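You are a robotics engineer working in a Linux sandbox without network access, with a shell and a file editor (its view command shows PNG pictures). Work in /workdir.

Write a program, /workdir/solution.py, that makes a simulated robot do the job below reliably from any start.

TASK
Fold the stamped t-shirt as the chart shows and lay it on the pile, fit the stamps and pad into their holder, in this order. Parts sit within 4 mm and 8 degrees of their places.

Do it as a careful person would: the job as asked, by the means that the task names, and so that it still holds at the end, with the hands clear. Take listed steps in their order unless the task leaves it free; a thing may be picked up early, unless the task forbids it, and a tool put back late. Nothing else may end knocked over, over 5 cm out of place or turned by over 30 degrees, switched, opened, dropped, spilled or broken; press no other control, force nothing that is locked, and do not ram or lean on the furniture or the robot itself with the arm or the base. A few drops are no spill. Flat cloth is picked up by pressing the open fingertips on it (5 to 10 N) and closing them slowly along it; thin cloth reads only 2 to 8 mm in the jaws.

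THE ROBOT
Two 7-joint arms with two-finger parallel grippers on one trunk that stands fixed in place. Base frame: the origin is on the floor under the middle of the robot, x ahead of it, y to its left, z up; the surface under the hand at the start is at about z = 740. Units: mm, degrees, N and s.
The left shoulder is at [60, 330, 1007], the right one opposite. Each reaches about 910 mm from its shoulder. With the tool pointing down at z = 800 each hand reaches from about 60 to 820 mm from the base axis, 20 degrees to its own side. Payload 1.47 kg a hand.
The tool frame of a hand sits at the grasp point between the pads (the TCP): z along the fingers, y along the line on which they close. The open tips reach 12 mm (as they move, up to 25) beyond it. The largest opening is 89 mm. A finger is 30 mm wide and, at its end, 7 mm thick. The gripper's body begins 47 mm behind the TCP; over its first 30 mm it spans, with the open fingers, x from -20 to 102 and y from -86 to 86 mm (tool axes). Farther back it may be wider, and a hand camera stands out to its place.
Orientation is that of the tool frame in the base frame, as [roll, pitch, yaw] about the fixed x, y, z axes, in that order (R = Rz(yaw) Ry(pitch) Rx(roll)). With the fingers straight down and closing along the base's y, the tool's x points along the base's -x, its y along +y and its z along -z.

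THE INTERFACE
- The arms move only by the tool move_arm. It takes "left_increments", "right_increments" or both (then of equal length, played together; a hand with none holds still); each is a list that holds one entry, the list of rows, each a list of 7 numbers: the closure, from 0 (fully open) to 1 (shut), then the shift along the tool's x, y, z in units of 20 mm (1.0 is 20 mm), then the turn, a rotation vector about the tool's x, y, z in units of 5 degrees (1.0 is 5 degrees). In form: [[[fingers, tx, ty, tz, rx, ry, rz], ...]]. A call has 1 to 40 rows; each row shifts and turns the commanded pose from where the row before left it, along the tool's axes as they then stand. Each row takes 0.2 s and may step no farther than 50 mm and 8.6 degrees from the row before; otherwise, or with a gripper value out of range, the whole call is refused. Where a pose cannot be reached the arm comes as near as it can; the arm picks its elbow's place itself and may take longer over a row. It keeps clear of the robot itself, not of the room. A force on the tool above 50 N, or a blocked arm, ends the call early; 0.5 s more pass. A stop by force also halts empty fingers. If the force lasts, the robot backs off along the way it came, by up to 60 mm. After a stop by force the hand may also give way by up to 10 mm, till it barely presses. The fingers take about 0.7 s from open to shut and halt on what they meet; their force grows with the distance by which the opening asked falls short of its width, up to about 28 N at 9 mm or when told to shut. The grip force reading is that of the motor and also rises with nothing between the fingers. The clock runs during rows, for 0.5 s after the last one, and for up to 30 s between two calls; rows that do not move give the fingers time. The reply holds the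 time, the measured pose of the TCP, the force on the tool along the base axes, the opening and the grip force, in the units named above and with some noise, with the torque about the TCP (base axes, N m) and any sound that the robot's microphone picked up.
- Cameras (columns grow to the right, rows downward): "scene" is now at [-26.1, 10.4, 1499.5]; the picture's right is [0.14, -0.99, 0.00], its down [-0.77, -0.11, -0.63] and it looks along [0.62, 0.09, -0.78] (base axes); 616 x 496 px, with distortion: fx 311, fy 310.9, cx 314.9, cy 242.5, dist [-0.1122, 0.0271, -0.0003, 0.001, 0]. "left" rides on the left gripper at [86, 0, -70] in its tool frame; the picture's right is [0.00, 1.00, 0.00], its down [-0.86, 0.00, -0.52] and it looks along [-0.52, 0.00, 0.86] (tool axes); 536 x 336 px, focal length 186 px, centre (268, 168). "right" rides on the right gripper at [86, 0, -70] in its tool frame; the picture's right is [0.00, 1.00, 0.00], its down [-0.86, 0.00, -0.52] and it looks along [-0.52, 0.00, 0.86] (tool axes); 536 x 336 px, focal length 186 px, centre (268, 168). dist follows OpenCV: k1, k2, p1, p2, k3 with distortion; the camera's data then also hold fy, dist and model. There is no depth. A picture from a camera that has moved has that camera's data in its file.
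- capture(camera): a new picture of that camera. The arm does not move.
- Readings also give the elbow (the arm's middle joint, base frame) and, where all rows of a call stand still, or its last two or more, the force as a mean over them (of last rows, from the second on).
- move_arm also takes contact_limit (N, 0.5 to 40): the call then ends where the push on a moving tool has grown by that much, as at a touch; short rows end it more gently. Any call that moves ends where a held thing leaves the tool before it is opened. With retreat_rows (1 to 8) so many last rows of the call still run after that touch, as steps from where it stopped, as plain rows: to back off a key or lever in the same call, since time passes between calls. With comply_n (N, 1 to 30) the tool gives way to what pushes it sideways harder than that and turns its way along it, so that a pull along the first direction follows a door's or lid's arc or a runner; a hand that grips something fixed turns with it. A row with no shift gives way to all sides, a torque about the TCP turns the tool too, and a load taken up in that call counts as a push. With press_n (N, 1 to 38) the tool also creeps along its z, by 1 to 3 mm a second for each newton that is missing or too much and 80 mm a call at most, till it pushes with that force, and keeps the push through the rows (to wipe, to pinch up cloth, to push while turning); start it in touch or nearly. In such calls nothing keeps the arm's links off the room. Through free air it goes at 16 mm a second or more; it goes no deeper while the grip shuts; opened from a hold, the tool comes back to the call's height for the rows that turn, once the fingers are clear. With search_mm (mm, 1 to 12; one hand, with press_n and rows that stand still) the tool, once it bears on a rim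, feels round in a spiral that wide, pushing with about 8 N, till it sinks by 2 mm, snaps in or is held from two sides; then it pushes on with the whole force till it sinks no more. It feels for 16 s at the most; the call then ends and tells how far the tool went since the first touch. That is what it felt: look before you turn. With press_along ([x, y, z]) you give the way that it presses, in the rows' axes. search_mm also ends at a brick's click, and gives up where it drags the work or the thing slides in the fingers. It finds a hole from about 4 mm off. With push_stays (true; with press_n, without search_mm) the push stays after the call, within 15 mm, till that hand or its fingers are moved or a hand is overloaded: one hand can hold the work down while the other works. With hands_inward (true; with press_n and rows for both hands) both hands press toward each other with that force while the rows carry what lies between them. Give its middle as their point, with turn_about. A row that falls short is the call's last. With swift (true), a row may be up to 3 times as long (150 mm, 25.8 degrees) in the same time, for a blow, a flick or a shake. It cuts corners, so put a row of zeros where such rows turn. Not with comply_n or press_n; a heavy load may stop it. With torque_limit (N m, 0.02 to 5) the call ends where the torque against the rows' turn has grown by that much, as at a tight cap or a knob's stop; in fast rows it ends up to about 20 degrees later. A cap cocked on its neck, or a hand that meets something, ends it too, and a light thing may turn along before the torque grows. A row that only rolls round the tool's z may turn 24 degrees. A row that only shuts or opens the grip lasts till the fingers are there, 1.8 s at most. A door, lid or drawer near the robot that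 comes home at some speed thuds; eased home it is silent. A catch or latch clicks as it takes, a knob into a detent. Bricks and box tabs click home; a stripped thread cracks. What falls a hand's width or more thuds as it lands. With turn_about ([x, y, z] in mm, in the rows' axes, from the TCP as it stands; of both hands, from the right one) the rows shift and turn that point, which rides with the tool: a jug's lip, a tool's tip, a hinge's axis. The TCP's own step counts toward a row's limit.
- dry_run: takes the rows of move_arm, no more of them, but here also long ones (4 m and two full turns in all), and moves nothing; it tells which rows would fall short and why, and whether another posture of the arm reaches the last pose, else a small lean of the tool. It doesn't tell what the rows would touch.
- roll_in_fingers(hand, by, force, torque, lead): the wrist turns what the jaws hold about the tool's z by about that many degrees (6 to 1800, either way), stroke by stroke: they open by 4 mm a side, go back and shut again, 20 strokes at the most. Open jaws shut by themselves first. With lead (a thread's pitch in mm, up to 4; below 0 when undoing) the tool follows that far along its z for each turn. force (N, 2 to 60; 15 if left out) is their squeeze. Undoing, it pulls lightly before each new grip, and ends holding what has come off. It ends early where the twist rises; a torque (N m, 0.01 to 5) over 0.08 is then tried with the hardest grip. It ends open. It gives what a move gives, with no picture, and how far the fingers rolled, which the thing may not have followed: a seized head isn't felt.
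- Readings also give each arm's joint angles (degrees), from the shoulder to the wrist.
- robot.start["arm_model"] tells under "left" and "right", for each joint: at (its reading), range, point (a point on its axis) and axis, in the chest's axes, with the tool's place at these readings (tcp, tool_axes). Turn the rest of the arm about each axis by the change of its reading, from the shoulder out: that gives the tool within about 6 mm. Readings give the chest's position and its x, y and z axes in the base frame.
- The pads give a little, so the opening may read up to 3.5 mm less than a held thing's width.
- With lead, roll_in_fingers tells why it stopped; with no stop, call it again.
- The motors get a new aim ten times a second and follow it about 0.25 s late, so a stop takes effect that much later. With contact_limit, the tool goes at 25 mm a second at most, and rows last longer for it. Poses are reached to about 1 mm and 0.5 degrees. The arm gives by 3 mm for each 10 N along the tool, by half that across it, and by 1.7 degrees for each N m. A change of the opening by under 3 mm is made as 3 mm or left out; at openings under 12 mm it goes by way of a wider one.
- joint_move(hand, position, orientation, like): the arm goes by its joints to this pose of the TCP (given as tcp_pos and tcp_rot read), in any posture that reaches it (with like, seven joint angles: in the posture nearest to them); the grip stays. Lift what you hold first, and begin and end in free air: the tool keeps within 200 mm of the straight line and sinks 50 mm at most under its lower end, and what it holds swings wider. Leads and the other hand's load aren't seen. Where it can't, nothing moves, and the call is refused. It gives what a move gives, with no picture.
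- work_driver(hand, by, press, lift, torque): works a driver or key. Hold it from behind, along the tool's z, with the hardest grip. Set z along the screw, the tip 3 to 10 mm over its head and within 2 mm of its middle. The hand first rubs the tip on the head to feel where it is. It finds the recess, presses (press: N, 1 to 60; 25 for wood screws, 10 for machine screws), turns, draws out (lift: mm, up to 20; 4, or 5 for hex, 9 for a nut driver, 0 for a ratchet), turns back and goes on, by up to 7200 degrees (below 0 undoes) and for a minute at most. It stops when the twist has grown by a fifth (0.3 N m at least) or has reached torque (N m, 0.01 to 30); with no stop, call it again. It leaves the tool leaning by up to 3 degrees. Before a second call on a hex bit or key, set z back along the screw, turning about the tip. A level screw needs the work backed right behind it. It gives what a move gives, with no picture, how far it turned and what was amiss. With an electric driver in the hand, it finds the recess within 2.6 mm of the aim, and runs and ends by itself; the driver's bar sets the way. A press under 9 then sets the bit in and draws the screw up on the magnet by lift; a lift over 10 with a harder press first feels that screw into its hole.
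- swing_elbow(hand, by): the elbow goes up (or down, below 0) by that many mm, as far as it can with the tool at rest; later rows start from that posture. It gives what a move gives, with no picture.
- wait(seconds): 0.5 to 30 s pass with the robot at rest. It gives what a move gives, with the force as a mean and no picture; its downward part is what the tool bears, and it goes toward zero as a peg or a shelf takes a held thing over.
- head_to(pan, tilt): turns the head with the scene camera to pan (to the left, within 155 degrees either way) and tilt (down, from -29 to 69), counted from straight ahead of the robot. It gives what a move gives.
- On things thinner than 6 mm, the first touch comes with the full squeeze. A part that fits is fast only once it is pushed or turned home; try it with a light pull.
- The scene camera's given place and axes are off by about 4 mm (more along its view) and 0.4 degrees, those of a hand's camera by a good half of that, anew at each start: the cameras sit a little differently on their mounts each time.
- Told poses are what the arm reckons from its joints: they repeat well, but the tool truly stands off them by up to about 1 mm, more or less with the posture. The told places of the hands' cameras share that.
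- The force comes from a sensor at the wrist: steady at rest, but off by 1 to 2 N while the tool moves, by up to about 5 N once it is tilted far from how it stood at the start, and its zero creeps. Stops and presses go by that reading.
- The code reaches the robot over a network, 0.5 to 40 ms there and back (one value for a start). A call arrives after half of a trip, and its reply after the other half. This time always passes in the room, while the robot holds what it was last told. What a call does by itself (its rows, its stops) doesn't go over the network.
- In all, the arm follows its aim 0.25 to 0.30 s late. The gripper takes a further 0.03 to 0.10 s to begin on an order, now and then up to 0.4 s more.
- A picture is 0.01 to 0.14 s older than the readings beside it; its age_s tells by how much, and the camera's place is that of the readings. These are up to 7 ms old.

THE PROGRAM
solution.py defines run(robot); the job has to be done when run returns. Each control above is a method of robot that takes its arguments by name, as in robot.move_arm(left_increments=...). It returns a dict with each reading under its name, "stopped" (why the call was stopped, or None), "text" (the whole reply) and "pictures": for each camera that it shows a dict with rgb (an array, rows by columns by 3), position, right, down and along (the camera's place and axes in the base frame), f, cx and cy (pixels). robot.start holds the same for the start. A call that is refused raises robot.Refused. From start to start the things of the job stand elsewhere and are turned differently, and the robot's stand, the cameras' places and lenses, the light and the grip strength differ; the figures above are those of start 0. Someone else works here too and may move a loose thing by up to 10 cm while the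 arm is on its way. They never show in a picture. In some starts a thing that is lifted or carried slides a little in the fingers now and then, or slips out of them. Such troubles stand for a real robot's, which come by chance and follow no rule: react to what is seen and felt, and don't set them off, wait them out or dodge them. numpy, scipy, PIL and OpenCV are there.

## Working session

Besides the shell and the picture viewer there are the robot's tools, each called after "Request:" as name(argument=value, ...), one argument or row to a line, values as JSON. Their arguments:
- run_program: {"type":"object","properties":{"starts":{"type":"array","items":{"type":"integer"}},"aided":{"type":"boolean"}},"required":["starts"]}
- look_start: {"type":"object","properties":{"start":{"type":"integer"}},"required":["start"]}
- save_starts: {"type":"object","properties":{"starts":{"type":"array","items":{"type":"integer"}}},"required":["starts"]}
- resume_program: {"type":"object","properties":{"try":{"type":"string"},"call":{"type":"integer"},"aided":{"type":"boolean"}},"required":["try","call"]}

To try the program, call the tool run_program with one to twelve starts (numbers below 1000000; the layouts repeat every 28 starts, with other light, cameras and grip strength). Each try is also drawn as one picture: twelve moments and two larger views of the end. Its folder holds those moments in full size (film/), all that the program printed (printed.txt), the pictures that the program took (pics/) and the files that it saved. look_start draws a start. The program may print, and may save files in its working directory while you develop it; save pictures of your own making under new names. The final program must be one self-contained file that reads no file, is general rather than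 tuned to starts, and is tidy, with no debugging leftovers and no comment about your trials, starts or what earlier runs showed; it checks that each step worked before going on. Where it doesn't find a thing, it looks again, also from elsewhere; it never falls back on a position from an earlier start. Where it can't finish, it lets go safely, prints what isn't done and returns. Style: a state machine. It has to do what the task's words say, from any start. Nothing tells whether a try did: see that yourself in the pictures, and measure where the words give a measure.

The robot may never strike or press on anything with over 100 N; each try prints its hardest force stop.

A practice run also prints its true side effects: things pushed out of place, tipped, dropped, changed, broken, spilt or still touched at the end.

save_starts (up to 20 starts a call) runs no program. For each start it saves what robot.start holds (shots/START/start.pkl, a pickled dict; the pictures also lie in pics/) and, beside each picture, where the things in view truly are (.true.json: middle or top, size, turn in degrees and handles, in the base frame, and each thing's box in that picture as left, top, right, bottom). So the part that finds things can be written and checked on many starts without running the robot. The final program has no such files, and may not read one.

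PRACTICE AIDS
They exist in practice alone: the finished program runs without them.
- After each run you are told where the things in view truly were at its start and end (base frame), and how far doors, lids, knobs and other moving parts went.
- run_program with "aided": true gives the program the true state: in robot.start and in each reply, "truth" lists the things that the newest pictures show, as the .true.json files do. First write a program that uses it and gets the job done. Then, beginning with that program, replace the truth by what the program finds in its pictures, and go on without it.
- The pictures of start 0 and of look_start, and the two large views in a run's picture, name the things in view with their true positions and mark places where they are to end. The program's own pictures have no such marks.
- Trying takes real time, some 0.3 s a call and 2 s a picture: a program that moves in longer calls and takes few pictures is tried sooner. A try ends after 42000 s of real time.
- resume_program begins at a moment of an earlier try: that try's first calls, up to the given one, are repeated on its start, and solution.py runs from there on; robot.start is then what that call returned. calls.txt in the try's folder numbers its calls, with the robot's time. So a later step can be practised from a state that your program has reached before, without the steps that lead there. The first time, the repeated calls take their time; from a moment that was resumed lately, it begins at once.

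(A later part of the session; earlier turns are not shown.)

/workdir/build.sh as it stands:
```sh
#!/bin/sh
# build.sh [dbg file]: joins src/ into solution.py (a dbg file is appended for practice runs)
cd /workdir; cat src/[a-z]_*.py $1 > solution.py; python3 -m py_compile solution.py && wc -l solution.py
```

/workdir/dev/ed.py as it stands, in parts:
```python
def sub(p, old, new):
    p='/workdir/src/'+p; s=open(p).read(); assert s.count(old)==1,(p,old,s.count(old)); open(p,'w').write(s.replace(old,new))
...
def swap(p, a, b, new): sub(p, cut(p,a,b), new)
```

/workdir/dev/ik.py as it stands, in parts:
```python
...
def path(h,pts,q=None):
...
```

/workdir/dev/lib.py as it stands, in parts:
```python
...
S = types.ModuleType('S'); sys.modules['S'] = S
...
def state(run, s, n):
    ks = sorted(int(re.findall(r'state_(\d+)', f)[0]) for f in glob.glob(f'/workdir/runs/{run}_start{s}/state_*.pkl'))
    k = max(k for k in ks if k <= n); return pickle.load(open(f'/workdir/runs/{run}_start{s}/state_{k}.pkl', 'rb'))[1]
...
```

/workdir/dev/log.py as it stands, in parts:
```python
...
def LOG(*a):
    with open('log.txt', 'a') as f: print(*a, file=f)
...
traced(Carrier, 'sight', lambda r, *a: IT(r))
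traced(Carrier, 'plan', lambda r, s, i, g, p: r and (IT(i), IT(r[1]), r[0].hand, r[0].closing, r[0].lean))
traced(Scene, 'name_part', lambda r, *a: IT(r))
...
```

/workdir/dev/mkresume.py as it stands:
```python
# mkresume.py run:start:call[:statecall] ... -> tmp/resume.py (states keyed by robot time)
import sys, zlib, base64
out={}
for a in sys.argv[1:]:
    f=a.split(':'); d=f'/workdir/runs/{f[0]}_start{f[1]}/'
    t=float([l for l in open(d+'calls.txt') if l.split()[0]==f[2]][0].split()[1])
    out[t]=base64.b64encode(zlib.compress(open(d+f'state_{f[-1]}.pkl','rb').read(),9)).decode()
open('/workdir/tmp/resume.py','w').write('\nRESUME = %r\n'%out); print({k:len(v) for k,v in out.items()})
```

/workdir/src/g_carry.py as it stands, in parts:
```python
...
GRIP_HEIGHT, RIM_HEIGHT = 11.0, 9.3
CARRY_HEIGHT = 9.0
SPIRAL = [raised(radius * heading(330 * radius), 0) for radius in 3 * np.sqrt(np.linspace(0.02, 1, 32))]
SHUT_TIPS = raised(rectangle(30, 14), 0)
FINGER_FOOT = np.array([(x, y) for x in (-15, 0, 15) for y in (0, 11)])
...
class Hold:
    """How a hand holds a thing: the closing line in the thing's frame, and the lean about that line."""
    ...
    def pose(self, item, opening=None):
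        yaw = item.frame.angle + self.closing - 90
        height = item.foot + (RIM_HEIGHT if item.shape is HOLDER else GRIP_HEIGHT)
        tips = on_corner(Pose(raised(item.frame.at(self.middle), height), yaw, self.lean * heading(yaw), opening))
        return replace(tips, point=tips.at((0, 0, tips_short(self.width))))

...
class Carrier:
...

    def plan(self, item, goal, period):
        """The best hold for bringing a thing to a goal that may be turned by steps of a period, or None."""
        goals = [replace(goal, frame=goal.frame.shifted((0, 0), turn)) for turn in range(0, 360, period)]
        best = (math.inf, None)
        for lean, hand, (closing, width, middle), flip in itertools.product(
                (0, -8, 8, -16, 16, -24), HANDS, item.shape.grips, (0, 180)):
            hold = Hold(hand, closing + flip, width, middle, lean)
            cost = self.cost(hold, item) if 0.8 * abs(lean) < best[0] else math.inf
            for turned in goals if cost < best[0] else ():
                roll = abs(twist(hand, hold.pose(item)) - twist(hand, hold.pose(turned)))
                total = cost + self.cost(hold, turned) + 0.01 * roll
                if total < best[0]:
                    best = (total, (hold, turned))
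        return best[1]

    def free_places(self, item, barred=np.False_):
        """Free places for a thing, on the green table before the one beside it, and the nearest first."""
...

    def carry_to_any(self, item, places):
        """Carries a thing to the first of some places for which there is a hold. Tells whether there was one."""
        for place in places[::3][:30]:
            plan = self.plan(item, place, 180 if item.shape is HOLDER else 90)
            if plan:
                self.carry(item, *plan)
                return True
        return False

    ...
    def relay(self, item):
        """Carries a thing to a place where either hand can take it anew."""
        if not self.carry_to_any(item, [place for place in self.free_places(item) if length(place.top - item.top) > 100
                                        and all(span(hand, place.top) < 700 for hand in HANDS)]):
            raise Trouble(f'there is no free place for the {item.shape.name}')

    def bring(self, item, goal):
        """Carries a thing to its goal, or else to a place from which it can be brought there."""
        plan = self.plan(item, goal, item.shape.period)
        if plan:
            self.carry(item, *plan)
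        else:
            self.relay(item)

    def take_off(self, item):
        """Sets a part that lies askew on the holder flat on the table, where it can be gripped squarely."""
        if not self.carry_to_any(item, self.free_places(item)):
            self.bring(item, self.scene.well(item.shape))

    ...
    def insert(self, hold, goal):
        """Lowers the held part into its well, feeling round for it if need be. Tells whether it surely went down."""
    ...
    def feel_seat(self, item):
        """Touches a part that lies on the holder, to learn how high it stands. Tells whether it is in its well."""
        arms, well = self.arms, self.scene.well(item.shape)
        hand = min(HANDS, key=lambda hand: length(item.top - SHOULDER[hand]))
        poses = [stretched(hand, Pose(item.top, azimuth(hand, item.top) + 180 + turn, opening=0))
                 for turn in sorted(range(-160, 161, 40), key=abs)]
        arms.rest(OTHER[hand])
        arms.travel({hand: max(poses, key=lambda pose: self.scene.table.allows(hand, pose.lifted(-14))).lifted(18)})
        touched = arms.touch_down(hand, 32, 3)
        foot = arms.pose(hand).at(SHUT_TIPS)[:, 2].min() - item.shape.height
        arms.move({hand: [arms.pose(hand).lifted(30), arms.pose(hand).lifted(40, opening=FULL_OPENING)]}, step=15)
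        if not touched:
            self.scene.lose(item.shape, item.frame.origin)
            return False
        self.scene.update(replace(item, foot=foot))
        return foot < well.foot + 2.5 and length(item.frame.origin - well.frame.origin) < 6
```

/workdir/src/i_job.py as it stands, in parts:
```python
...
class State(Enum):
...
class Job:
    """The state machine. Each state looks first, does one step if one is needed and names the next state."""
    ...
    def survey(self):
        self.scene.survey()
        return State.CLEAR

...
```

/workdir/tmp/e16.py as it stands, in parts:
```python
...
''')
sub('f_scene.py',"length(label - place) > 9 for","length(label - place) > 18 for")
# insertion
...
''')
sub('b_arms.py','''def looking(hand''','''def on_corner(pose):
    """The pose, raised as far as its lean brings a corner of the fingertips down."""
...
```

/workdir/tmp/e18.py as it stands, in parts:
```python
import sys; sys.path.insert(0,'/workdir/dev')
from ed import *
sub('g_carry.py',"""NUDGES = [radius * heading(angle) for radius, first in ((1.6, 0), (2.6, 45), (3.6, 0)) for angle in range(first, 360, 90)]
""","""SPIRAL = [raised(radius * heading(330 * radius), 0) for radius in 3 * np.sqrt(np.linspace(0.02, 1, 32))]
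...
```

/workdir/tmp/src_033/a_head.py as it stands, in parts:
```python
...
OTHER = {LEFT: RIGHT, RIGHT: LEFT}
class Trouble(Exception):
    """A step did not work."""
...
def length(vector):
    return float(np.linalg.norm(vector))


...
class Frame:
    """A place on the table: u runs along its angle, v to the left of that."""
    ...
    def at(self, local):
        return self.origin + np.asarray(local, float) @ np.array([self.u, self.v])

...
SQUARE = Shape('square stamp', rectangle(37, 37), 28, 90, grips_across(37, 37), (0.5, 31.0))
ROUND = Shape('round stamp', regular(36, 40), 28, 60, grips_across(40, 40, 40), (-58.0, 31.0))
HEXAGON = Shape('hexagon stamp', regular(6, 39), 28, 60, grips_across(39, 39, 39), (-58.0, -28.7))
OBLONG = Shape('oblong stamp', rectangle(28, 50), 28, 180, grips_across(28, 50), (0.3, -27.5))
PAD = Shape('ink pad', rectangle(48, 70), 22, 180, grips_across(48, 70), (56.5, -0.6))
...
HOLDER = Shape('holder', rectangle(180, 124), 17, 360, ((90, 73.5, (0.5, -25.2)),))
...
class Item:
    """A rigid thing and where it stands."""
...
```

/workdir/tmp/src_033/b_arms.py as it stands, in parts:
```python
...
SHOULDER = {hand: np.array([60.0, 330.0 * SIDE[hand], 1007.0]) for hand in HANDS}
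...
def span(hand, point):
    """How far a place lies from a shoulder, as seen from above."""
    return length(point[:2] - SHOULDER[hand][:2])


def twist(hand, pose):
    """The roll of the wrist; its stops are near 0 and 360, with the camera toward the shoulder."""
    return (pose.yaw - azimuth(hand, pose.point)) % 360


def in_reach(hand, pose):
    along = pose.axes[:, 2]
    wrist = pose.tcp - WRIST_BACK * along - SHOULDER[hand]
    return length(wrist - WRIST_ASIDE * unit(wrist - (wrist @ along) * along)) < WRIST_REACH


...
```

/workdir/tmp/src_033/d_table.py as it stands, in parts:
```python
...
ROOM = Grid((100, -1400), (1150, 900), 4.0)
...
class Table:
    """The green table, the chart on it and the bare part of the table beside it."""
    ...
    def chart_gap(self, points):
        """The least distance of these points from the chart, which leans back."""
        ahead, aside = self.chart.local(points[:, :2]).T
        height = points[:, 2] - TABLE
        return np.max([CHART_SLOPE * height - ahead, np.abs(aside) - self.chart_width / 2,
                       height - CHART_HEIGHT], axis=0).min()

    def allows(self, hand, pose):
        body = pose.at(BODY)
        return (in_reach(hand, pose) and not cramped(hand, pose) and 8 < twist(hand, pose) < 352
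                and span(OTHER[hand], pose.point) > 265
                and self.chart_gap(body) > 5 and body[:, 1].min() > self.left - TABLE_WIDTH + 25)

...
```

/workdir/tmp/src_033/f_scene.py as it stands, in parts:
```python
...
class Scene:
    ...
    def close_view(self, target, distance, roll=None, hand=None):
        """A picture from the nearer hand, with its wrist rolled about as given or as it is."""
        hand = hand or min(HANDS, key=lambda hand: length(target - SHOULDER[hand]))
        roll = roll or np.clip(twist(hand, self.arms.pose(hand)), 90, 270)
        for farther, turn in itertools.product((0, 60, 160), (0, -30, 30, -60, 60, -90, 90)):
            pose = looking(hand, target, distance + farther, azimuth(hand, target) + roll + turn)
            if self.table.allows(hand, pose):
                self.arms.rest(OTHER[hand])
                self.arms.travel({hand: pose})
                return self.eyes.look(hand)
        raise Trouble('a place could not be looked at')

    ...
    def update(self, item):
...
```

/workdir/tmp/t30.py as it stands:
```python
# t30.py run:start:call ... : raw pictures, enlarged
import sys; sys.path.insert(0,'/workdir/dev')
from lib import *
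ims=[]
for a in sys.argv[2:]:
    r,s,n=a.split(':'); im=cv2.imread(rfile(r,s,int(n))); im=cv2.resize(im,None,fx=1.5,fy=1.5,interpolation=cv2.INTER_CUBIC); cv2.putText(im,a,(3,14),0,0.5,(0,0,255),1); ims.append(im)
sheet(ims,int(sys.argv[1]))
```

Request:
run_program(
  starts=[572,507,584],
)

```text
start 572: the program ran to its end; ended at 296 s after 203 calls; force stops 0; side effects: none; picture: runs/036_start572/film.png
truly, at the start (base frame, mm): stamped t-shirt middle [552.0, -147.0, 766.0], its own corners (two of the hem, then the upper outer ends) [[570.0, -152.0, 741.0], [531.0, -98.0, 741.0], [507.0, -64.0, 745.0], [623.0, -215.0, 741.0]], the middle of its top edge [542.0, -33.0, 741.0], 24% lying open; stamp holder middle [623.0, 177.0, 748.0], turned -177.0 degrees; round fabric stamp middle [325.0, 65.0, 754.0], turned 159.0 degrees; square fabric stamp middle [528.0, 338.0, 754.0], turned -179.0 degrees; hexagon fabric stamp middle [442.0, 43.0, 754.0], turned -2.0 degrees; oblong fabric stamp middle [351.0, 296.0, 754.0], turned -89.0 degrees; fabric ink pad middle [415.0, 206.0, 751.0], turned 0.0 degrees; folding chart middle [760.0, -145.0, 873.0], turned -77.0 degrees
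truly, at the end (base frame, mm): stamped t-shirt middle [552.0, -147.0, 766.0], its own corners (two of the hem, then the upper outer ends) [[570.0, -152.0, 741.0], [531.0, -98.0, 741.0], [507.0, -64.0, 745.0], [623.0, -215.0, 741.0]], the middle of its top edge [542.0, -33.0, 741.0], 24% lying open; stamp holder middle [623.0, 177.0, 748.0], turned -177.0 degrees; round fabric stamp middle [683.0, 149.0, 762.0], turned -171.0 degrees; square fabric stamp middle [625.0, 147.0, 762.0], turned -177.0 degrees; hexagon fabric stamp middle [839.0, 130.0, 754.0], turned 99.0 degrees; oblong fabric stamp middle [621.0, 204.0, 762.0], turned -177.0 degrees; fabric ink pad middle [567.0, 174.0, 759.0], turned 3.0 degrees; folding chart middle [760.0, -145.0, 873.0], turned -77.0 degrees; folded t-shirt middle [448.0, -542.0, 771.0], turned -76.0 degrees; folded t-shirt middle [458.0, -530.0, 750.0], turned -79.0 degrees
Trying to fit the stamps and the pad: the hexagon stamp is not squarely in the fingers
Trying to fit the stamps and the pad: there is no free place for the hexagon stamp
Trying to fit the stamps and the pad: there is no free place for the hexagon stamp
Trying to fit the stamps and the pad: there is no free place for the hexagon stamp
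Trying to fit the stamps and the pad: there is no free place for the hexagon stamp
Trying to fit the stamps and the pad: there is no free place for the hexagon stamp
Trying to fit the stamps and the pad: there is no free place for the hexagon stamp
Trying to fit the stamps and the pad: there is no free place for the hexagon stamp
Trying to fit the stamps and the pad: there is no free place for the hexagon stamp
Trying to fit the stamps and the pad: there is no free place for the hexagon stamp

start 507: the program ran to its end; ended at 303 s after 184 calls; force stops 0; side effects: none; picture: runs/036_start507/film.png
truly, at the start (base frame, mm): stamped t-shirt middle [629.0, -202.0, 766.0], its own corners (two of the hem, then the upper outer ends) [[648.0, -205.0, 741.0], [606.0, -154.0, 741.0], [578.0, -123.0, 745.0], [706.0, -264.0, 741.0]], the middle of its top edge [609.0, -88.0, 741.0], 24% lying open; stamp holder middle [706.0, 223.0, 748.0], turned 90.0 degrees; round fabric stamp middle [587.0, -66.0, 756.0], turned -123.0 degrees; square fabric stamp middle [486.0, 305.0, 754.0], turned -16.0 degrees; hexagon fabric stamp middle [475.0, 178.0, 754.0], turned 142.0 degrees; oblong fabric stamp middle [601.0, 16.0, 754.0], turned -99.0 degrees; fabric ink pad middle [565.0, 190.0, 751.0], turned -17.0 degrees
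truly, at the end (base frame, mm): stamped t-shirt middle [629.0, -202.0, 766.0], its own corners (two of the hem, then the upper outer ends) [[648.0, -205.0, 741.0], [606.0, -154.0, 741.0], [578.0, -122.0, 745.0], [706.0, -264.0, 741.0]], the middle of its top edge [609.0, -87.0, 742.0], 24% lying open; stamp holder middle [705.0, 223.0, 748.0], turned 89.0 degrees; round fabric stamp middle [674.0, 166.0, 762.0], turned -170.0 degrees; square fabric stamp middle [674.0, 224.0, 762.0], turned -1.0 degrees; hexagon fabric stamp middle [732.0, 166.0, 762.0], turned 149.0 degrees; oblong fabric stamp middle [731.0, 223.0, 762.0], turned -91.0 degrees; fabric ink pad middle [706.0, 280.0, 759.0], turned -91.0 degrees; folded t-shirt middle [578.0, -653.0, 771.0], turned -75.0 degrees; folded t-shirt middle [587.0, -641.0, 750.0], turned -77.0 degrees
Done.

start 584: the program ran to its end; ended at 303 s after 181 calls; force stops 0; side effects: none; picture: runs/036_start584/film.png
truly, at the start (base frame, mm): stamped t-shirt middle [529.0, -539.0, 766.0], its own corners (two of the hem, then the upper outer ends) [[544.0, -550.0, 741.0], [527.0, -486.0, 741.0], [515.0, -445.0, 745.0], [574.0, -627.0, 741.0]], the middle of its top edge [558.0, -428.0, 741.0], 24% lying open; stamp holder middle [687.0, -180.0, 748.0], turned 31.0 degrees; round fabric stamp middle [423.0, -331.0, 754.0], turned 178.0 degrees; square fabric stamp middle [501.0, -177.0, 754.0], turned -6.0 degrees; hexagon fabric stamp middle [329.0, -207.0, 754.0], turned 92.0 degrees; oblong fabric stamp middle [372.0, -85.0, 754.0], turned -104.0 degrees; fabric ink pad middle [383.0, 31.0, 751.0], turned -98.0 degrees
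truly, at the end (base frame, mm): stamped t-shirt middle [529.0, -539.0, 766.0], its own corners (two of the hem, then the upper outer ends) [[544.0, -550.0, 741.0], [527.0, -486.0, 741.0], [515.0, -445.0, 745.0], [574.0, -627.0, 741.0]], the middle of its top edge [558.0, -428.0, 741.0], 24% lying open; stamp holder middle [689.0, -174.0, 748.0], turned 30.0 degrees; round fabric stamp middle [623.0, -177.0, 762.0], turned 180.0 degrees; square fabric stamp middle [674.0, -147.0, 762.0], turned 30.0 degrees; hexagon fabric stamp middle [654.0, -230.0, 762.0], turned 91.0 degrees; oblong fabric stamp middle [703.0, -198.0, 762.0], turned -149.0 degrees; fabric ink pad middle [736.0, -146.0, 759.0], turned -150.0 degrees; folded t-shirt middle [489.0, -845.0, 771.0], turned -60.0 degrees; folded t-shirt middle [494.0, -840.0, 750.0], turned -63.0 degrees
Done.
```

```bash
cd /workdir; for s in 572 507 584; do echo == $s; grep -h '^@\|Trace\|Error\|TROUBLE\|feel_seat (\|\.\. lower\|\.\. plan\|insert<carry.* \(39\|2\) t' runs/036_start$s/log.txt | cut -c1-130; done
```

```text
== 572
  .. plan ('ink(414.6,205.8,-0.3)', 'ink(566.3,174.4,363.1)', 'left', 0.0, 0)
40 lower<insert<carry<bring 2 t70 R203 l[561, 174, 803] j[20, -12, 119] o48.0 F[0, 0, 0] 
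  .. lower 9.4
@ insert ink pad (6.5, 0) False
  .. plan ('hexagon(441.8,43.6,-1.5)', 'hexagon(679.2,208.3,363.2)', 'left', 120.0, 0)
56 lower<insert<carry<bring 2 t95 R282 l[683, 202, 804] j[50, -44, -112] o38.9 F[0, 0, 0] 
  .. lower 9.4
@ insert hexagon stamp (-3, 6) False
  .. plan ('oblong(350.8,297.1,-89.5)', 'oblong(620.8,203.8,183.1)', 'left', 270.0, 0)
72 lower<insert<insert<carry 2 t118 R354 l[622, 204, 803] j[55, -45, -137] o49.9 F[0, 0, 0] 
  .. lower -0.1
@ insert oblong stamp None True
  .. plan ('square(527.9,338.4,0.2)', 'square(623.9,145.5,363.0)', 'left', 0.0, 0)
  .. lower 0.4
@ insert square stamp None True
  .. plan ('round(324.9,65.1,-25.9)', 'round(682.1,148.4,363.4)', 'left', 0.0, 0)
  .. lower 0.6
@ insert round stamp None True
  .. feel_seat ('ink pad', False, np.float64(756.8))
  .. plan ('ink(562.2,173.4,363.1)', 'ink(468.0,168.0,363.1)', 'left', 90.0, 0)
  .. lower 8.9
  .. feel_seat ('hexagon stamp', False, np.float64(757.5))
  .. plan ('hexagon(684.2,203.6,362.3)', 'hexagon(772.0,200.0,452.3)', 'left', 180.0, -8)
  .. lower 0.4
  .. plan ('ink(474.2,168.2,363.0)', 'ink(566.5,174.0,362.9)', 'left', 90.0, 0)
  .. lower 0.7
@ insert ink pad None True
  .. plan ('hexagon(772.3,200.1,452.1)', 'hexagon(679.5,208.3,423.0)', 'left', 300.0, 8)
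!! TROUBLE the hexagon stamp is not squarely in the fingers
  .. plan None
  .. plan None
  .. plan None
  .. plan None
  .. plan None
  .. plan None
  .. plan None
  .. plan None
  .. plan None
  .. plan None
  .. plan None
  .. plan None
  .. plan None
  .. plan None
  .. plan None
  .. plan None
  .. plan None
  .. plan None
  .. plan None
  .. plan None
  .. plan None
  .. plan None
  .. plan None
  .. plan None
  .. plan None
  .. plan None
  .. plan None
  .. plan None
  .. plan None
  .. plan None
  .. plan None
!! TROUBLE there is no free place for the hexagon stamp
  .. plan None
  .. plan None
  .. plan None
  .. plan None
  .. plan None
  .. plan None
  .. plan None
  .. plan None
  .. plan None
  .. plan None
  .. plan None
  .. plan None
  .. plan None
  .. plan None
  .. plan None
  .. plan None
  .. plan None
  .. plan None
  .. plan None
  .. plan None
  .. plan None
  .. plan None
  .. plan None
  .. plan None
  .. plan None
  .. plan None
  .. plan None
  .. plan None
  .. plan None
  .. plan None
  .. plan None
!! TROUBLE there is no free place for the hexagon stamp
  .. plan None
  .. plan None
  .. plan None
  .. plan None
  .. plan None
  .. plan None
  .. plan None
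  .. plan None
  .. plan None
  .. plan None
  .. plan None
  .. plan None
  .. plan None
  .. plan None
  .. plan None
  .. plan None
  .. plan None
  .. plan None
  .. plan None
  .. plan None
  .. plan None
  .. plan None
  .. plan None
  .. plan None
  .. plan None
  .. plan None
  .. plan None
  .. plan None
  .. plan None
  .. plan None
  .. plan None
!! TROUBLE there is no free place for the hexagon stamp
  .. plan None
  .. plan None
  .. plan None
  .. plan None
  .. plan None
  .. plan None
  .. plan None
  .. plan None
  .. plan None
  .. plan None
  .. plan None
  .. plan None
  .. plan None
  .. plan None
  .. plan None
  .. plan None
  .. plan None
  .. plan None
  .. plan None
  .. plan None
  .. plan None
  .. plan None
  .. plan None
  .. plan None
  .. plan None
  .. plan None
  .. plan None
  .. plan None
  .. plan None
  .. plan None
  .. plan None
!! TROUBLE there is no free place for the hexagon stamp
  .. plan None
  .. plan None
  .. plan None
  .. plan None
  .. plan None
  .. plan None
  .. plan None
  .. plan None
  .. plan None
  .. plan None
  .. plan None
  .. plan None
  .. plan None
  .. plan None
  .. plan None
  .. plan None
  .. plan None
  .. plan None
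  .. plan None
  .. plan None
  .. plan None
  .. plan None
  .. plan None
  .. plan None
  .. plan None
  .. plan None
  .. plan None
  .. plan None
  .. plan None
  .. plan None
  .. plan None
!! TROUBLE there is no free place for the hexagon stamp
  .. plan None
  .. plan None
  .. plan None
  .. plan None
  .. plan None
  .. plan None
  .. plan None
  .. plan None
  .. plan None
  .. plan None
  .. plan None
  .. plan None
  .. plan None
  .. plan None
  .. plan None
  .. plan None
  .. plan None
  .. plan None
  .. plan None
  .. plan None
  .. plan None
  .. plan None
  .. plan None
  .. plan None
  .. plan None
  .. plan None
  .. plan None
  .. plan None
  .. plan None
  .. plan None
  .. plan None
!! TROUBLE there is no free place for the hexagon stamp
  .. plan None
  .. plan None
  .. plan None
  .. plan None
  .. plan None
  .. plan None
  .. plan None
  .. plan None
  .. plan None
  .. plan None
  .. plan None
  .. plan None
  .. plan None
  .. plan None
  .. plan None
  .. plan None
  .. plan None
  .. plan None
  .. plan None
  .. plan None
  .. plan None
  .. plan None
  .. plan None
  .. plan None
  .. plan None
  .. plan None
  .. plan None
  .. plan None
  .. plan None
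  .. plan None
  .. plan None
!! TROUBLE there is no free place for the hexagon stamp
  .. plan None
  .. plan None
  .. plan None
  .. plan None
  .. plan None
  .. plan None
  .. plan None
  .. plan None
  .. plan None
  .. plan None
  .. plan None
  .. plan None
  .. plan None
  .. plan None
  .. plan None
  .. plan None
  .. plan None
  .. plan None
  .. plan None
  .. plan None
  .. plan None
  .. plan None
  .. plan None
  .. plan None
  .. plan None
  .. plan None
  .. plan None
  .. plan None
  .. plan None
  .. plan None
  .. plan None
!! TROUBLE there is no free place for the hexagon stamp
  .. plan None
  .. plan None
  .. plan None
  .. plan None
  .. plan None
  .. plan None
  .. plan None
  .. plan None
  .. plan None
  .. plan None
  .. plan None
  .. plan None
  .. plan None
  .. plan None
  .. plan None
  .. plan None
  .. plan None
  .. plan None
  .. plan None
  .. plan None
  .. plan None
  .. plan None
  .. plan None
  .. plan None
  .. plan None
  .. plan None
  .. plan None
  .. plan None
  .. plan None
  .. plan None
  .. plan None
!! TROUBLE there is no free place for the hexagon stamp
== 507
  .. plan ('ink(564.2,191.2,-17.0)', 'ink(706.5,282.0,270.5)', 'left', 0.0, 0)
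40 lower<insert<carry<bring 2 t75 R214 l[707, 289, 803] j[27, -24, 17] o47.9 F[0, 0, 0] 
  .. lower 9.0
@ insert ink pad (6.5, 0) False
  .. plan ('hexagon(474.4,178.5,21.1)', 'hexagon(734.9,166.0,390.4)', 'left', 0.0, 0)
55 lower<insert<carry<bring 2 t97 R284 l[729, 163, 803] j[12, -12, 139] o38.8 F[0, 0, 0] 
  .. lower 9.0
@ insert hexagon stamp (-3, 6) False
  .. plan ('oblong(600.5,16.6,80.5)', 'oblong(733.4,223.6,90.2)', 'left', 180.0, 0)
71 lower<insert<insert<carry 2 t122 R358 l[733, 225, 804] j[30, -27, 21] o28.1 F[0, 0, 0] 
  .. lower 0.2
@ insert oblong stamp None True
  .. plan ('square(485.5,306.3,-16.8)', 'square(674.7,224.3,360.4)', 'left', 270.0, 0)
85 lower<insert<insert<carry 2 t140 R412 l[672, 223, 804] j[28, -23, 24] o36.7 F[0, 0, 0] 
  .. lower -0.1
@ insert square stamp None True
  .. plan ('round(590.6,-65.9,18.8)', 'round(675.6,165.5,330.5)', 'left', 120.0, 0)
  .. lower 6.7
101 insert<insert<carry<bring 39 t171 R590 l[677, 166, 783] j[53, -49, -140] o40.5 F[-1, -2, 3] 
@ insert round stamp None True
  .. feel_seat ('ink pad', False, np.float64(757.0))
  .. plan ('ink(706.8,289.2,270.1)', 'ink(708.0,376.0,270.1)', 'left', 90.0, 0)
  .. lower 0.5
  .. feel_seat ('hexagon stamp', False, np.float64(757.9))
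  .. plan ('hexagon(736.1,164.0,395.8)', 'hexagon(740.0,72.0,395.8)', 'left', 240.0, -8)
  .. lower 10.8
  .. plan ('ink(707.5,377.3,269.9)', 'ink(704.8,280.5,269.5)', 'left', 90.0, 0)
  .. lower 9.5
150 insert<insert<carry<bring 39 t247 R822 l[706, 280, 778] j[2, -2, 95] o70.0 F[-1, 0, 4] 
@ insert ink pad None True
  .. plan ('hexagon(736.1,72.6,397.9)', 'hexagon(732.1,165.1,389.3)', 'left', 60.0, 8)
163 lower<insert<insert<carry 2 t263 R865 l[730, 167, 806] j[41, -42, -146] o38.8 F[-1, -1, -1] 
  .. lower 0.3
@ insert hexagon stamp None True
  .. feel_seat ('square stamp', True, np.float64(748.2))
  .. feel_seat ('round stamp', True, np.float64(748.1))
  .. feel_seat ('hexagon stamp', True, np.float64(748.3))
  .. feel_seat ('oblong stamp', True, np.float64(748.2))
  .. feel_seat ('ink pad', True, np.float64(748.2))
== 584
  .. plan ('oblong(371.9,-85.2,76.3)', 'oblong(700.4,-203.5,30.9)', 'right', 0.0, 0)
37 lower<insert<insert<carry 2 t68 R193 r[700, -204, 804] j[38, -33, -93] o28.1 F[0, 0, 0] 
  .. lower -0.4
@ insert oblong stamp None True
  .. plan ('hexagon(328.2,-207.4,-27.6)', 'hexagon(651.0,-234.1,330.9)', 'right', 0.0, 0)
50 lower<insert<carry<bring 2 t88 R256 r[646, -231, 805] j[41, -33, -31] o38.8 F[0, 0, 0] 
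  .. lower 8.9
@ insert hexagon stamp (-3, 6) False
  .. plan ('ink(384.3,29.6,82.3)', 'ink(735.1,-152.0,30.8)', 'right', 90.0, 0)
66 lower<insert<carry<bring 2 t112 R333 r[740, -148, 798] j[7, -6, 167] o69.9 F[0, 0, 0] 
  .. lower 14.5
@ insert ink pad (6.5, 0) False
  .. plan ('square(500.7,-177.9,-5.4)', 'square(671.0,-153.4,30.7)', 'right', 0.0, 0)
  .. lower -0.5
@ insert square stamp None True
  .. plan ('round(422.5,-331.3,-31.3)', 'round(621.1,-182.0,330.7)', 'right', 240.0, 0)
  .. lower 0.1
@ insert round stamp None True
  .. feel_seat ('hexagon stamp', False, np.float64(757.0))
  .. plan ('hexagon(643.7,-232.2,331.5)', 'hexagon(580.0,-280.0,331.5)', 'right', 60.0, 0)
  .. lower 0.0
  .. feel_seat ('ink pad', False, np.float64(757.3))
  .. plan ('ink(741.7,-146.9,31.8)', 'ink(804.0,-88.0,31.8)', 'right', 270.0, -24)
  .. lower 10.0
  .. plan ('hexagon(579.2,-280.5,331.7)', 'hexagon(651.8,-234.2,330.6)', 'right', 60.0, 0)
144 lower<insert<insert<carry 2 t221 R660 r[652, -234, 804] j[52, -44, -86] o38.8 F[0, -1, 0] 
  .. lower -0.1
@ insert hexagon stamp None True
  .. plan ('ink(801.4,-90.5,31.2)', 'ink(735.6,-151.0,30.9)', 'right', 270.0, -24)
  .. lower 8.7
160 insert<insert<carry<bring 39 t250 R756 r[731, -155, 790] j[33, -35, 2] o69.9 F[0, 0, 3] 
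161 insert<insert<carry<bring 2 t268 R841 r[729, -150, 782] j[31, -34, 3] o69.9 F[-3, -2, 8] 
@ insert ink pad None True
  .. feel_seat ('square stamp', True, np.float64(748.5))
  .. feel_seat ('round stamp', True, np.float64(748.3))
  .. feel_seat ('hexagon stamp', True, np.float64(748.3))
  .. feel_seat ('oblong stamp', True, np.float64(748.2))
  .. feel_seat ('ink pad', True, np.float64(748.3))
```

```bash
cd /workdir; for s in 572 507 584; do grep -B4 -A3 '\.\. lower \(8.9\|10.8\|10.0\)' runs/036_start$s/log.txt | grep -A7 'skim<carry<carry_to' | cut -c1-200 | head -8; echo; done; sed -n '/class Table/,/^def /p' src/d_table.py
```

```text
115 skim<carry<carry_to_any<take_off 5 t185 R565 l[468, 168, 779] j[71, -56, -116] o70.3 F[0, 0, 2] 
116 lower<carry<carry_to_any<take_off 2 t186 R569 l[468, 168, 778] j[71, -56, -117] o70.3 F[0, 0, 2] 
117 lower<carry<carry_to_any<take_off 4 t186 R572 l[468, 168, 778] j[71, -55, -117] o70.3 F[0, 1, 1] STOP stopped in row 2 (left hand): the force on the tool changed by as much as was asked; the c
  .. lower 8.9
118 grip<carry<carry_to_any<take_off 1 t187 R574 l[468, 168, 778] j[71, -55, -117] o78.5 F[0, 0, 0] 
119 lift_off<carry<carry_to_any<take_off 3 t189 R577 l[468, 168, 813] j[78, -50, -120] o78.5 F[0, 0, 0] 
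120 carry<carry_to_any<take_off<fit 2 t190 R580 l[514, 171, 829] j[75, -49, -124] o88.8 F[0, 0, 0] 

131 skim<carry<carry_to_any<take_off 5 t216 R719 l[737, 71, 807] j[17, -21, 37] o39.3 F[-1, 0, 0] 
132 lower<carry<carry_to_any<take_off 3 t217 R722 l[738, 72, 788] j[16, -21, 36] o39.3 F[0, 0, 2] 
133 lower<carry<carry_to_any<take_off 4 t218 R725 l[737, 72, 788] j[16, -21, 37] o39.3 F[0, 0, 1] STOP stopped in row 3 (left hand): the force on the tool changed by as much as was asked; the c
  .. lower 10.8
134 grip<carry<carry_to_any<take_off 1 t220 R728 l[737, 72, 787] j[16, -21, 36] o46.8 F[-1, 0, 0] 
135 lift_off<carry<carry_to_any<take_off 3 t221 R730 l[736, 72, 822] j[17, -20, 36] o46.8 F[-1, 0, 0] 
136 carry<carry_to_any<take_off<fit 2 t222 R733 l[684, 66, 830] j[17, -20, 41] o88.7 F[0, 0, 0] 

127 skim<carry<carry_to_any<take_off 5 t201 R602 r[798, -92, 805] j[37, -38, 1] o69.9 F[0, 0, 0] 
128 lower<carry<carry_to_any<take_off 3 t202 R606 r[797, -92, 784] j[36, -38, 0] o69.9 F[0, 0, 1] 
129 lower<carry<carry_to_any<take_off 4 t203 R610 r[797, -92, 784] j[36, -38, 0] o69.9 F[0, 0, 1] STOP stopped in row 3 (right hand): the force on the tool changed by as much as was asked; the 
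  .. lower 10.0
130 grip<carry<carry_to_any<take_off 1 t204 R613 r[797, -92, 784] j[36, -38, 1] o77.9 F[0, 0, 0] 
131 lift_off<carry<carry_to_any<take_off 3 t205 R616 r[798, -93, 819] j[37, -36, 0] o77.9 F[0, -1, 0] 
132 carry<carry_to_any<take_off<fit 2 t206 R619 r[742, -126, 811] j[37, -37, 4] o88.9 F[0, -1, 0] 

class Table:
    """The green table, the chart on it and the bare part of the table beside it."""
    front: float
    left: float
    right: float
    chart: Frame
    chart_width: float
    spare: np.ndarray

    @property
    def outline(self):
        return np.array([[self.front, self.left], [self.front, self.right],
                         [self.front + 680, self.right], [self.front + 680, self.left]])

    def room_for_shirt(self, y):
        """How far ahead the chart lets the collar of a shirt come, spread in a lane about this y."""
        foot = self.chart.at([(0, v) for v in np.linspace(-1, 1, 60) * self.chart_width / 2])
        aside = np.abs(foot[:, 1] - y)
        return (foot[:, 0] + 0.4 * np.maximum(aside - 55, 0))[aside < 260].min(initial=self.front + 560)

    def chart_gap(self, points):
        """The least distance of these points from the chart, which leans back."""
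        ahead, aside = self.chart.local(points[:, :2]).T
        height = points[:, 2] - TABLE
        return np.max([CHART_SLOPE * height - ahead, np.abs(aside) - self.chart_width / 2,
                       height - CHART_HEIGHT], axis=0).min()

    def allows(self, hand, pose):
        body = pose.at(BODY)
        return (in_reach(hand, pose) and not cramped(hand, pose) and 8 < twist(hand, pose) < 352
                and span(OTHER[hand], pose.point) > 265
                and self.chart_gap(body) > 5 and body[:, 1].min() > self.left - TABLE_WIDTH + 25)

    def bare(self, grid):
        """The cells of a grid that lie on the table, before the chart or beside it."""
        ahead, aside = np.moveaxis(self.chart.local(grid.xy), -1, 0)
        return grid.fill(self.outline, 40) & ((ahead < 70) | (np.abs(aside) > self.chart_width / 2 + 60))


def find_table(view):
```

```bash
cd /workdir; for a in 572:115 507:131 584:127; do s=${a%:*}; n=${a#*:}; grep -B11 "^$n " runs/036_start$s/log.txt | cut -c1-170; echo; done; python3 tmp/t30.py 3 036:572:111 036:507:127 036:584:123 2>&1 | tail -3
```

```text
107 travel<feel_seat<fit 8 t172 R527 l[562, 174, 816] j[43, -27, 18] o0.0 F[0, 0, 0] 
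108 touch_down<feel_seat<fit 8 t174 R532 l[562, 173, 803] j[42, -28, 19] o0.0 F[0, 0, 1] STOP stopped in row 5 (left hand): the force on the tool changed by as much as wa
109 feel_seat<fit 3 t175 R536 l[562, 173, 843] j[44, -24, 16] o84.7 F[0, 0, 0] 
  .. feel_seat ('ink pad', False, np.float64(756.8))
  .. plan ('ink(562.2,173.4,363.1)', 'ink(468.0,168.0,363.1)', 'left', 90.0, 0)
110 travel<approach<carry<carry_to_any 11 t178 R542 l[607, 176, 846] j[66, -48, -132] o88.8 F[0, 0, 0] 
111 sight<approach<carry<carry_to_any PIC left
  .. sight ink(559.0,174.2,363.6)
112 carry<carry_to_any<take_off<fit 4 t180 R549 l[559, 174, 808] j[67, -52, -125] o88.8 F[0, 0, 0] 
113 carry<carry_to_any<take_off<fit 1 t181 R552 l[559, 174, 787] j[64, -54, -124] o88.8 F[0, 0, 0] 
114 grip<carry<carry_to_any<take_off 1 t183 R559 l[559, 174, 787] j[64, -54, -124] o70.3 F[0, 0, 0] 
115 skim<carry<carry_to_any<take_off 5 t185 R565 l[468, 168, 779] j[71, -56, -116] o70.3 F[0, 0, 2] 

123 travel<feel_seat<fit 8 t203 R683 l[737, 163, 824] j[24, -22, 8] o0.0 F[0, 0, 0] 
124 touch_down<feel_seat<fit 8 t205 R688 l[737, 163, 810] j[24, -22, 8] o0.0 F[0, 0, 1] STOP stopped in row 6 (left hand): the force on the tool changed by as much as was
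125 feel_seat<fit 3 t208 R694 l[735, 164, 848] j[24, -21, 8] o88.7 F[0, 0, 0] 
  .. feel_seat ('hexagon stamp', False, np.float64(757.9))
  .. plan ('hexagon(736.1,164.0,395.8)', 'hexagon(740.0,72.0,395.8)', 'left', 240.0, -8)
126 travel<approach<carry<carry_to_any 4 t209 R698 l[680, 159, 848] j[21, -20, 34] o56.8 F[0, 0, 0] 
127 sight<approach<carry<carry_to_any PIC left
  .. sight hexagon(735.6,164.7,390.1)
128 carry<carry_to_any<take_off<fit 4 t211 R704 l[732, 164, 817] j[20, -21, 26] o56.8 F[0, 0, 0] 
129 carry<carry_to_any<take_off<fit 1 t213 R709 l[733, 165, 796] j[19, -22, 26] o56.8 F[0, 0, 0] 
130 grip<carry<carry_to_any<take_off 1 t215 R714 l[733, 165, 796] j[19, -22, 26] o39.3 F[0, 0, 0] 
131 skim<carry<carry_to_any<take_off 5 t216 R719 l[737, 71, 807] j[17, -21, 37] o39.3 F[-1, 0, 0] 

119 travel<feel_seat<fit 8 t188 R566 r[743, -147, 819] j[36, -34, 12] o0.0 F[0, -1, 0] 
120 touch_down<feel_seat<fit 8 t190 R571 r[743, -148, 803] j[36, -34, 12] o0.0 F[-1, -1, 0] STOP stopped in row 6 (right hand): the force on the tool changed by as much a
121 feel_seat<fit 3 t192 R577 r[742, -148, 841] j[36, -33, 12] o88.9 F[0, 0, 0] 
  .. feel_seat ('ink pad', False, np.float64(757.3))
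  .. plan ('ink(741.7,-146.9,31.8)', 'ink(804.0,-88.0,31.8)', 'right', 270.0, -24)
122 travel<approach<carry<carry_to_any 5 t194 R581 r[680, -184, 828] j[44, -40, 4] o88.9 F[0, 0, 0] 
123 sight<approach<carry<carry_to_any PIC right
  .. sight ink(739.4,-148.4,30.6)
124 carry<carry_to_any<take_off<fit 4 t196 R588 r[732, -153, 811] j[39, -40, 6] o88.9 F[0, 0, 0] 
125 carry<carry_to_any<take_off<fit 1 t198 R591 r[734, -152, 792] j[38, -41, 6] o88.9 F[0, -1, 0] 
126 grip<carry<carry_to_any<take_off 1 t199 R597 r[734, -152, 792] j[38, -41, 6] o69.9 F[0, -1, 0] 
127 skim<carry<carry_to_any<take_off 5 t201 R602 r[798, -92, 805] j[37, -38, 1] o69.9 F[0, 0, 0] 
```

```bash
cd /workdir; cat runs/0[23]*_start*/printed.txt | grep -h 'Trying' | sed 's/.*: the /the /' | cut -c1-70 | sort | uniq -c | sort -rn | head -30; cat > tmp/e19.py <<'E'
import sys; sys.path.insert(0,'/workdir/dev')
from ed import *
sub('g_carry.py',"CARRY_HEIGHT = 9.0\n","CARRY_HEIGHT = 9.0\nLEANS, STEEP_LEANS = (0, -8, 8, -16, 16, -24), (-32, -40, -48)\n")
sub('g_carry.py',"def plan(self, item, goal, period):","def plan(self, item, goal, period, leans=LEANS):")
sub('g_carry.py',"""itertools.product(
                (0, -8, 8, -16, 16, -24), HANDS, item.shape.grips, (0, 180)):""","""itertools.product(leans, HANDS, item.shape.grips, (0, 180)):""")
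sub('g_carry.py',"def carry_to_any(self, item, places):","def carry_to_any(self, item, places, leans=LEANS):")
sub('g_carry.py',"180 if item.shape is HOLDER else 90)","180 if item.shape is HOLDER else 90, leans)")
swap('g_carry.py','''        """Carries a thing to a place where either hand''',"    def bring(",'''        """Carries a thing to a place where either hand can take it anew, leaning far out for a part if need be."""
        places = [place for place in self.free_places(item) if length(place.top - item.top) > 100
                  and all(span(hand, place.top) < 700 for hand in HANDS)]
        if not self.carry_to_any(item, places) and (item.shape is HOLDER or not self.carry_to_any(item, places, STEEP_LEANS)):
            raise Trouble(f'the {item.shape.name} cannot be taken to a free place')

''')
sub('g_carry.py',"""        if not self.carry_to_any(item, self.free_places(item)):
            self.bring(""","""        hand = nearer_hand(item.top)
        if not self.carry_to_any(item, [place for place in self.free_places(item) if span(hand, place.top) < 600]):
            self.bring(""")
sub('g_carry.py',"min(HANDS, key=lambda hand: length(item.top - SHOULDER[hand]))","nearer_hand(item.top)")
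sub('f_scene.py',"min(HANDS, key=lambda hand: length(target - SHOULDER[hand]))","nearer_hand(target)")
sub('b_arms.py',"def twist(hand, pose):","""def nearer_hand(point):
    return min(HANDS, key=lambda hand: span(hand, point))


def twist(hand, pose):""")
E
python3 tmp/e19.py; sed -i 's/lambda r, s, i, g, p: r and/lambda r, s, i, g, *p: r and/' dev/log.py; grep -n "SHOULDER\[hand\]))" src/*; tail -12 runs/036_start572/log.txt | uniq | cut -c1-150;  grep -n '== FIT' runs/036_start572/log.txt
```

```text
     34 the held thing left the tool; the commanded pose is now the measured o
     22 the right hand fell short
     12 Trying to fold the hem up to the collar: a pinch missed the cloth
      9 Trying to fit the stamps and the pad: there is no free place for the h
      8 the round stamp is not where it was
      8 the oblong stamp is not where it was
      7 the force on the tool passed its limit at 50 N (the readings are from 
      5 the left hand fell short
      4 the ink pad is not squarely in the fingers
      4 the holder is not squarely in the fingers
      4 the hexagon stamp is not squarely in the fingers
      4 the force on the tool changed by as much as was asked; the commanded p
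      3 the square stamp is not squarely in the fingers
      2 the square stamp is not where it was
      2 the sleeve is out of reach
      2 the hexagon stamp is not where it was
      1 the round stamp is not in its well
      1 the oblong stamp is not squarely in the fingers
      1 the oblong stamp is not in its well
      1 the force on the tool passed its limit at 72 N (the readings are from 
      1 the force on the tool passed its limit at 70 N (the readings are from 
  .. plan None
!! TROUBLE there is no free place for the hexagon stamp
202 let_go 1 t295 R868 l[617, 155, 923] j[28, -13, 100] o88.8 F[0, 0, 0] r[170, -727, 903] j[-6, -1, -90] o60.0 F[0, 0, 0] 
203 let_go 3 t296 R871 l[617, 154, 923] j[28, -13, 100] o60.0 F[0, 0, 0] r[170, -727, 903] j[-6, -1, -90] o60.0 F[0, 0, 0] 
== FIT call 203 t 296
== END t 296.4 real 871
38:== FIT call 30 t 53
59:== FIT call 45 t 75
81:== FIT call 61 t 100
100:== FIT call 75 t 122
119:== FIT call 89 t 144
139:== FIT call 104 t 168
162:== FIT call 121 t 190
186:== FIT call 139 t 220
205:== FIT call 153 t 240
219:== FIT call 163 t 257
261:== FIT call 171 t 264
298:== FIT call 175 t 268
335:== FIT call 179 t 273
372:== FIT call 183 t 276
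409:== FIT call 187 t 280
446:== FIT call 191 t 284
483:== FIT call 195 t 288
520:== FIT call 199 t 292
557:== FIT call 203 t 296
```

```bash
cd /workdir; python3 dev/mkresume.py 036:572:171; cat > dev/x7.py <<'E'

MOST = {'FIT': 6}
E
./build.sh "dev/log.py tmp/resume.py dev/x7.py"
```

```text
{264.4: 4952}
2247 solution.py
```

Request:
resume_program(
  try="036_start572",
  call=171,
)

```text
start 572: the program ran to its end; ended at 293 s after 25 calls; force stops 0; side effects: none; picture: runs/037_start572/film.png
truly, at the start (base frame, mm): stamped t-shirt middle [552.0, -147.0, 766.0], its own corners (two of the hem, then the upper outer ends) [[570.0, -152.0, 741.0], [531.0, -98.0, 741.0], [507.0, -64.0, 745.0], [623.0, -215.0, 741.0]], the middle of its top edge [542.0, -33.0, 741.0], 24% lying open; stamp holder middle [623.0, 177.0, 748.0], turned -177.0 degrees; round fabric stamp middle [325.0, 65.0, 754.0], turned 159.0 degrees; square fabric stamp middle [528.0, 338.0, 754.0], turned -179.0 degrees; hexagon fabric stamp middle [442.0, 43.0, 754.0], turned -2.0 degrees; oblong fabric stamp middle [351.0, 296.0, 754.0], turned -89.0 degrees; fabric ink pad middle [415.0, 206.0, 751.0], turned 0.0 degrees; folding chart middle [760.0, -145.0, 873.0], turned -77.0 degrees
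truly, at the end (base frame, mm): stamped t-shirt middle [552.0, -147.0, 766.0], its own corners (two of the hem, then the upper outer ends) [[570.0, -152.0, 741.0], [531.0, -98.0, 741.0], [507.0, -64.0, 745.0], [623.0, -215.0, 741.0]], the middle of its top edge [542.0, -33.0, 741.0], 24% lying open; stamp holder middle [623.0, 177.0, 748.0], turned -177.0 degrees; round fabric stamp middle [683.0, 150.0, 762.0], turned -171.0 degrees; square fabric stamp middle [625.0, 146.0, 762.0], turned -177.0 degrees; hexagon fabric stamp middle [773.0, 200.0, 754.0], turned 92.0 degrees; oblong fabric stamp middle [620.0, 204.0, 762.0], turned -177.0 degrees; fabric ink pad middle [568.0, 174.0, 764.0], turned 3.0 degrees; folding chart middle [760.0, -145.0, 873.0], turned -77.0 degrees; folded t-shirt middle [448.0, -542.0, 771.0], turned -76.0 degrees; folded t-shirt middle [458.0, -530.0, 750.0], turned -79.0 degrees
Trying to fit the stamps and the pad: the hexagon stamp cannot be taken to a free place
Trying to fit the stamps and the pad: the hexagon stamp cannot be taken to a free place
Trying to fit the stamps and the pad: the hexagon stamp cannot be taken to a free place
Trying to fit the stamps and the pad: the hexagon stamp cannot be taken to a free place
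Trying to fit the stamps and the pad: the hexagon stamp cannot be taken to a free place
Trying to fit the stamps and the pad: the hexagon stamp cannot be taken to a free place
```

```bash
cd /workdir; d=$(ls -d runs/037*); echo $d; grep -v 'plan None' $d/log.txt | cut -c1-150 | head -48
```

```text
runs/037_start572
== FIT call 1 t 266
2 travel<close_view<sight_holder<check_wells 3 t269 R762 l[618, 155, 923] j[29, -14, 100] o88.8 F[0, 0, 0] 
3 close_view<sight_holder<check_wells<fit PIC left
!! TROUBLE the hexagon stamp cannot be taken to a free place
4 let_go 1 t270 R768 l[618, 156, 924] j[29, -14, 100] o88.8 F[0, 0, 0] r[169, -727, 903] j[-6, -1, -90] o60.0 F[0, 0, 0] 
5 let_go 3 t272 R772 l[618, 156, 923] j[29, -14, 100] o60.0 F[0, 0, 0] r[169, -727, 903] j[-6, -1, -90] o60.0 F[0, 0, 0] 
== FIT call 5 t 272
6 travel<close_view<sight_holder<check_wells 3 t273 R775 l[616, 154, 924] j[29, -13, 101] o88.8 F[0, 0, 0] 
7 close_view<sight_holder<check_wells<fit PIC left
!! TROUBLE the hexagon stamp cannot be taken to a free place
8 let_go 1 t275 R781 l[616, 154, 924] j[29, -13, 101] o88.8 F[0, 0, 0] r[169, -727, 903] j[-6, -1, -90] o60.0 F[0, 0, 0] 
9 let_go 3 t276 R785 l[616, 154, 924] j[29, -13, 101] o60.0 F[0, 0, 0] r[169, -727, 903] j[-6, -1, -90] o60.0 F[0, 0, 0] 
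== FIT call 9 t 276
10 travel<close_view<sight_holder<check_wells 3 t277 R787 l[616, 156, 924] j[28, -14, 101] o88.8 F[0, 0, 0] 
11 close_view<sight_holder<check_wells<fit PIC left
!! TROUBLE the hexagon stamp cannot be taken to a free place
12 let_go 1 t279 R793 l[616, 156, 924] j[28, -14, 101] o88.8 F[0, 0, 0] r[169, -727, 903] j[-6, -1, -90] o60.0 F[0, 0, 0] 
13 let_go 3 t280 R797 l[616, 156, 924] j[28, -14, 101] o60.0 F[0, 0, 0] r[169, -727, 903] j[-6, -1, -90] o60.0 F[0, 0, 0] 
== FIT call 13 t 280
14 travel<close_view<sight_holder<check_wells 3 t282 R800 l[617, 156, 924] j[28, -13, 101] o88.8 F[0, 0, 0] 
15 close_view<sight_holder<check_wells<fit PIC left
!! TROUBLE the hexagon stamp cannot be taken to a free place
16 let_go 1 t283 R805 l[617, 156, 924] j[28, -14, 101] o88.8 F[0, 0, 0] r[169, -727, 903] j[-6, -1, -90] o60.0 F[0, 0, 0] 
17 let_go 3 t285 R809 l[617, 156, 924] j[28, -14, 101] o60.0 F[0, 0, 0] r[170, -727, 903] j[-6, -1, -90] o60.0 F[0, 0, 0] 
== FIT call 17 t 285
18 travel<close_view<sight_holder<check_wells 3 t286 R812 l[616, 154, 923] j[28, -13, 101] o88.8 F[0, 0, 0] 
19 close_view<sight_holder<check_wells<fit PIC left
!! TROUBLE the hexagon stamp cannot be taken to a free place
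20 let_go 1 t288 R818 l[616, 155, 924] j[28, -13, 101] o88.8 F[0, 0, 0] r[169, -727, 903] j[-6, -1, -90] o60.0 F[0, 0, 0] 
21 let_go 3 t289 R822 l[616, 155, 924] j[28, -13, 101] o60.0 F[0, 0, 0] r[169, -727, 903] j[-6, -1, -90] o60.0 F[0, 0, 0] 
== FIT call 21 t 289
22 travel<close_view<sight_holder<check_wells 3 t290 R826 l[617, 155, 923] j[28, -14, 101] o88.8 F[0, 0, 0] 
23 close_view<sight_holder<check_wells<fit PIC left
!! TROUBLE the hexagon stamp cannot be taken to a free place
24 let_go 1 t292 R832 l[617, 155, 923] j[28, -14, 101] o88.8 F[0, 0, 0] r[170, -727, 903] j[-6, -1, -90] o60.0 F[0, 0, 0] 
25 let_go 3 t293 R835 l[617, 155, 924] j[28, -14, 101] o60.0 F[0, 0, 0] r[170, -727, 903] j[-6, -1, -90] o60.0 F[0, 0, 0] 
== FIT call 25 t 293
== END t 293.2 real 835
```

```bash
cd /workdir; cat > tmp/t56.py <<'E'
import sys; sys.path.insert(0,'/workdir/dev')
from lib import *
import itertools
d=state('036',572,171); t=d['table']; T=S.Table(t[0],t[1],t[2],S.Frame(*t[3]),t[4],np.unpackbits(t[5])[:S.ROOM.shape[0]*S.ROOM.shape[1]].reshape(S.ROOM.shape)>0)
print(t[:5], d['parts'])
p=[x for x in d['parts'] if 'hex' in x[0]][0]; item=S.Item(S.HEXAGON,S.Frame(p[1],p[2]),p[3])
for lean,(c,w,m),flip in itertools.product((-24,-32,-40,-48),item.shape.grips,(0,180)):
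    h=S.Hold('left',c+flip,w,m,lean); pose=h.pose(item); body=pose.at(S.BODY)
    if S.in_reach('left',pose): print(lean,c+flip,round(S.twist('left',pose)),round(T.chart_gap(body)),T.allows('left',pose))
E
python3 tmp/t56.py
```

```text
(np.float64(248.0), np.float64(508.0), np.float64(-876.0), (array([654., -86.]), 9.904183212973876), 315.8124312851117) [('oblong stamp', array([621.3008877 , 203.79646871]), np.float64(183.07096477985044), np.float64(748.0)), ('square stamp', array([624.23518297, 145.36976324]), np.float64(183.07096477985044), np.float64(748.0)), ('round stamp', array([682.65117388, 148.50377131]), np.float64(183.07096477985044), np.float64(748.0)), ('ink pad', array([566.62270185, 173.92430788]), np.float64(183.07096477985044), np.float64(748.0)), ('hexagon stamp', array([838.53905143, 128.98725466]), np.float64(-20.35333615550486), 740.0)]
-32 240.0 144 -63 False
-32 300.0 204 -64 False
-40 240.0 144 -49 False
-40 300.0 204 -64 False
-48 240.0 144 -34 False
-48 300.0 204 -64 False
```

```bash
cd /workdir; cat > dev/x6.py <<'E'

MOST = {'FIT': 9}; STOP = ('FEEL',)
def _survey(self):
    sc, c = self.scene, self.carrier
    sc.survey(); sc.homes[HOLDER] = sc.holder
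    for shape, far in ((HEXAGON, 825), (PAD, 815), (SQUARE, 835)):
        item = sc.parts[shape]; hand = nearer_hand(item.top)
        places = [p for p in c.free_places(item) if far < span(hand, p.top) < far + 12 and span(OTHER[hand], p.top) > far]
        LOG('@ far', shape.name, len(places), c.carry_to_any(item, places, STEEP_LEANS))
    sc.fitted = set(); self.tries.update({s: 9 for s in (OBLONG, ROUND)}); return State.FIT
Job.survey = _survey
E
./build.sh "dev/log.py dev/x6.py"
```

```text
2254 solution.py
```

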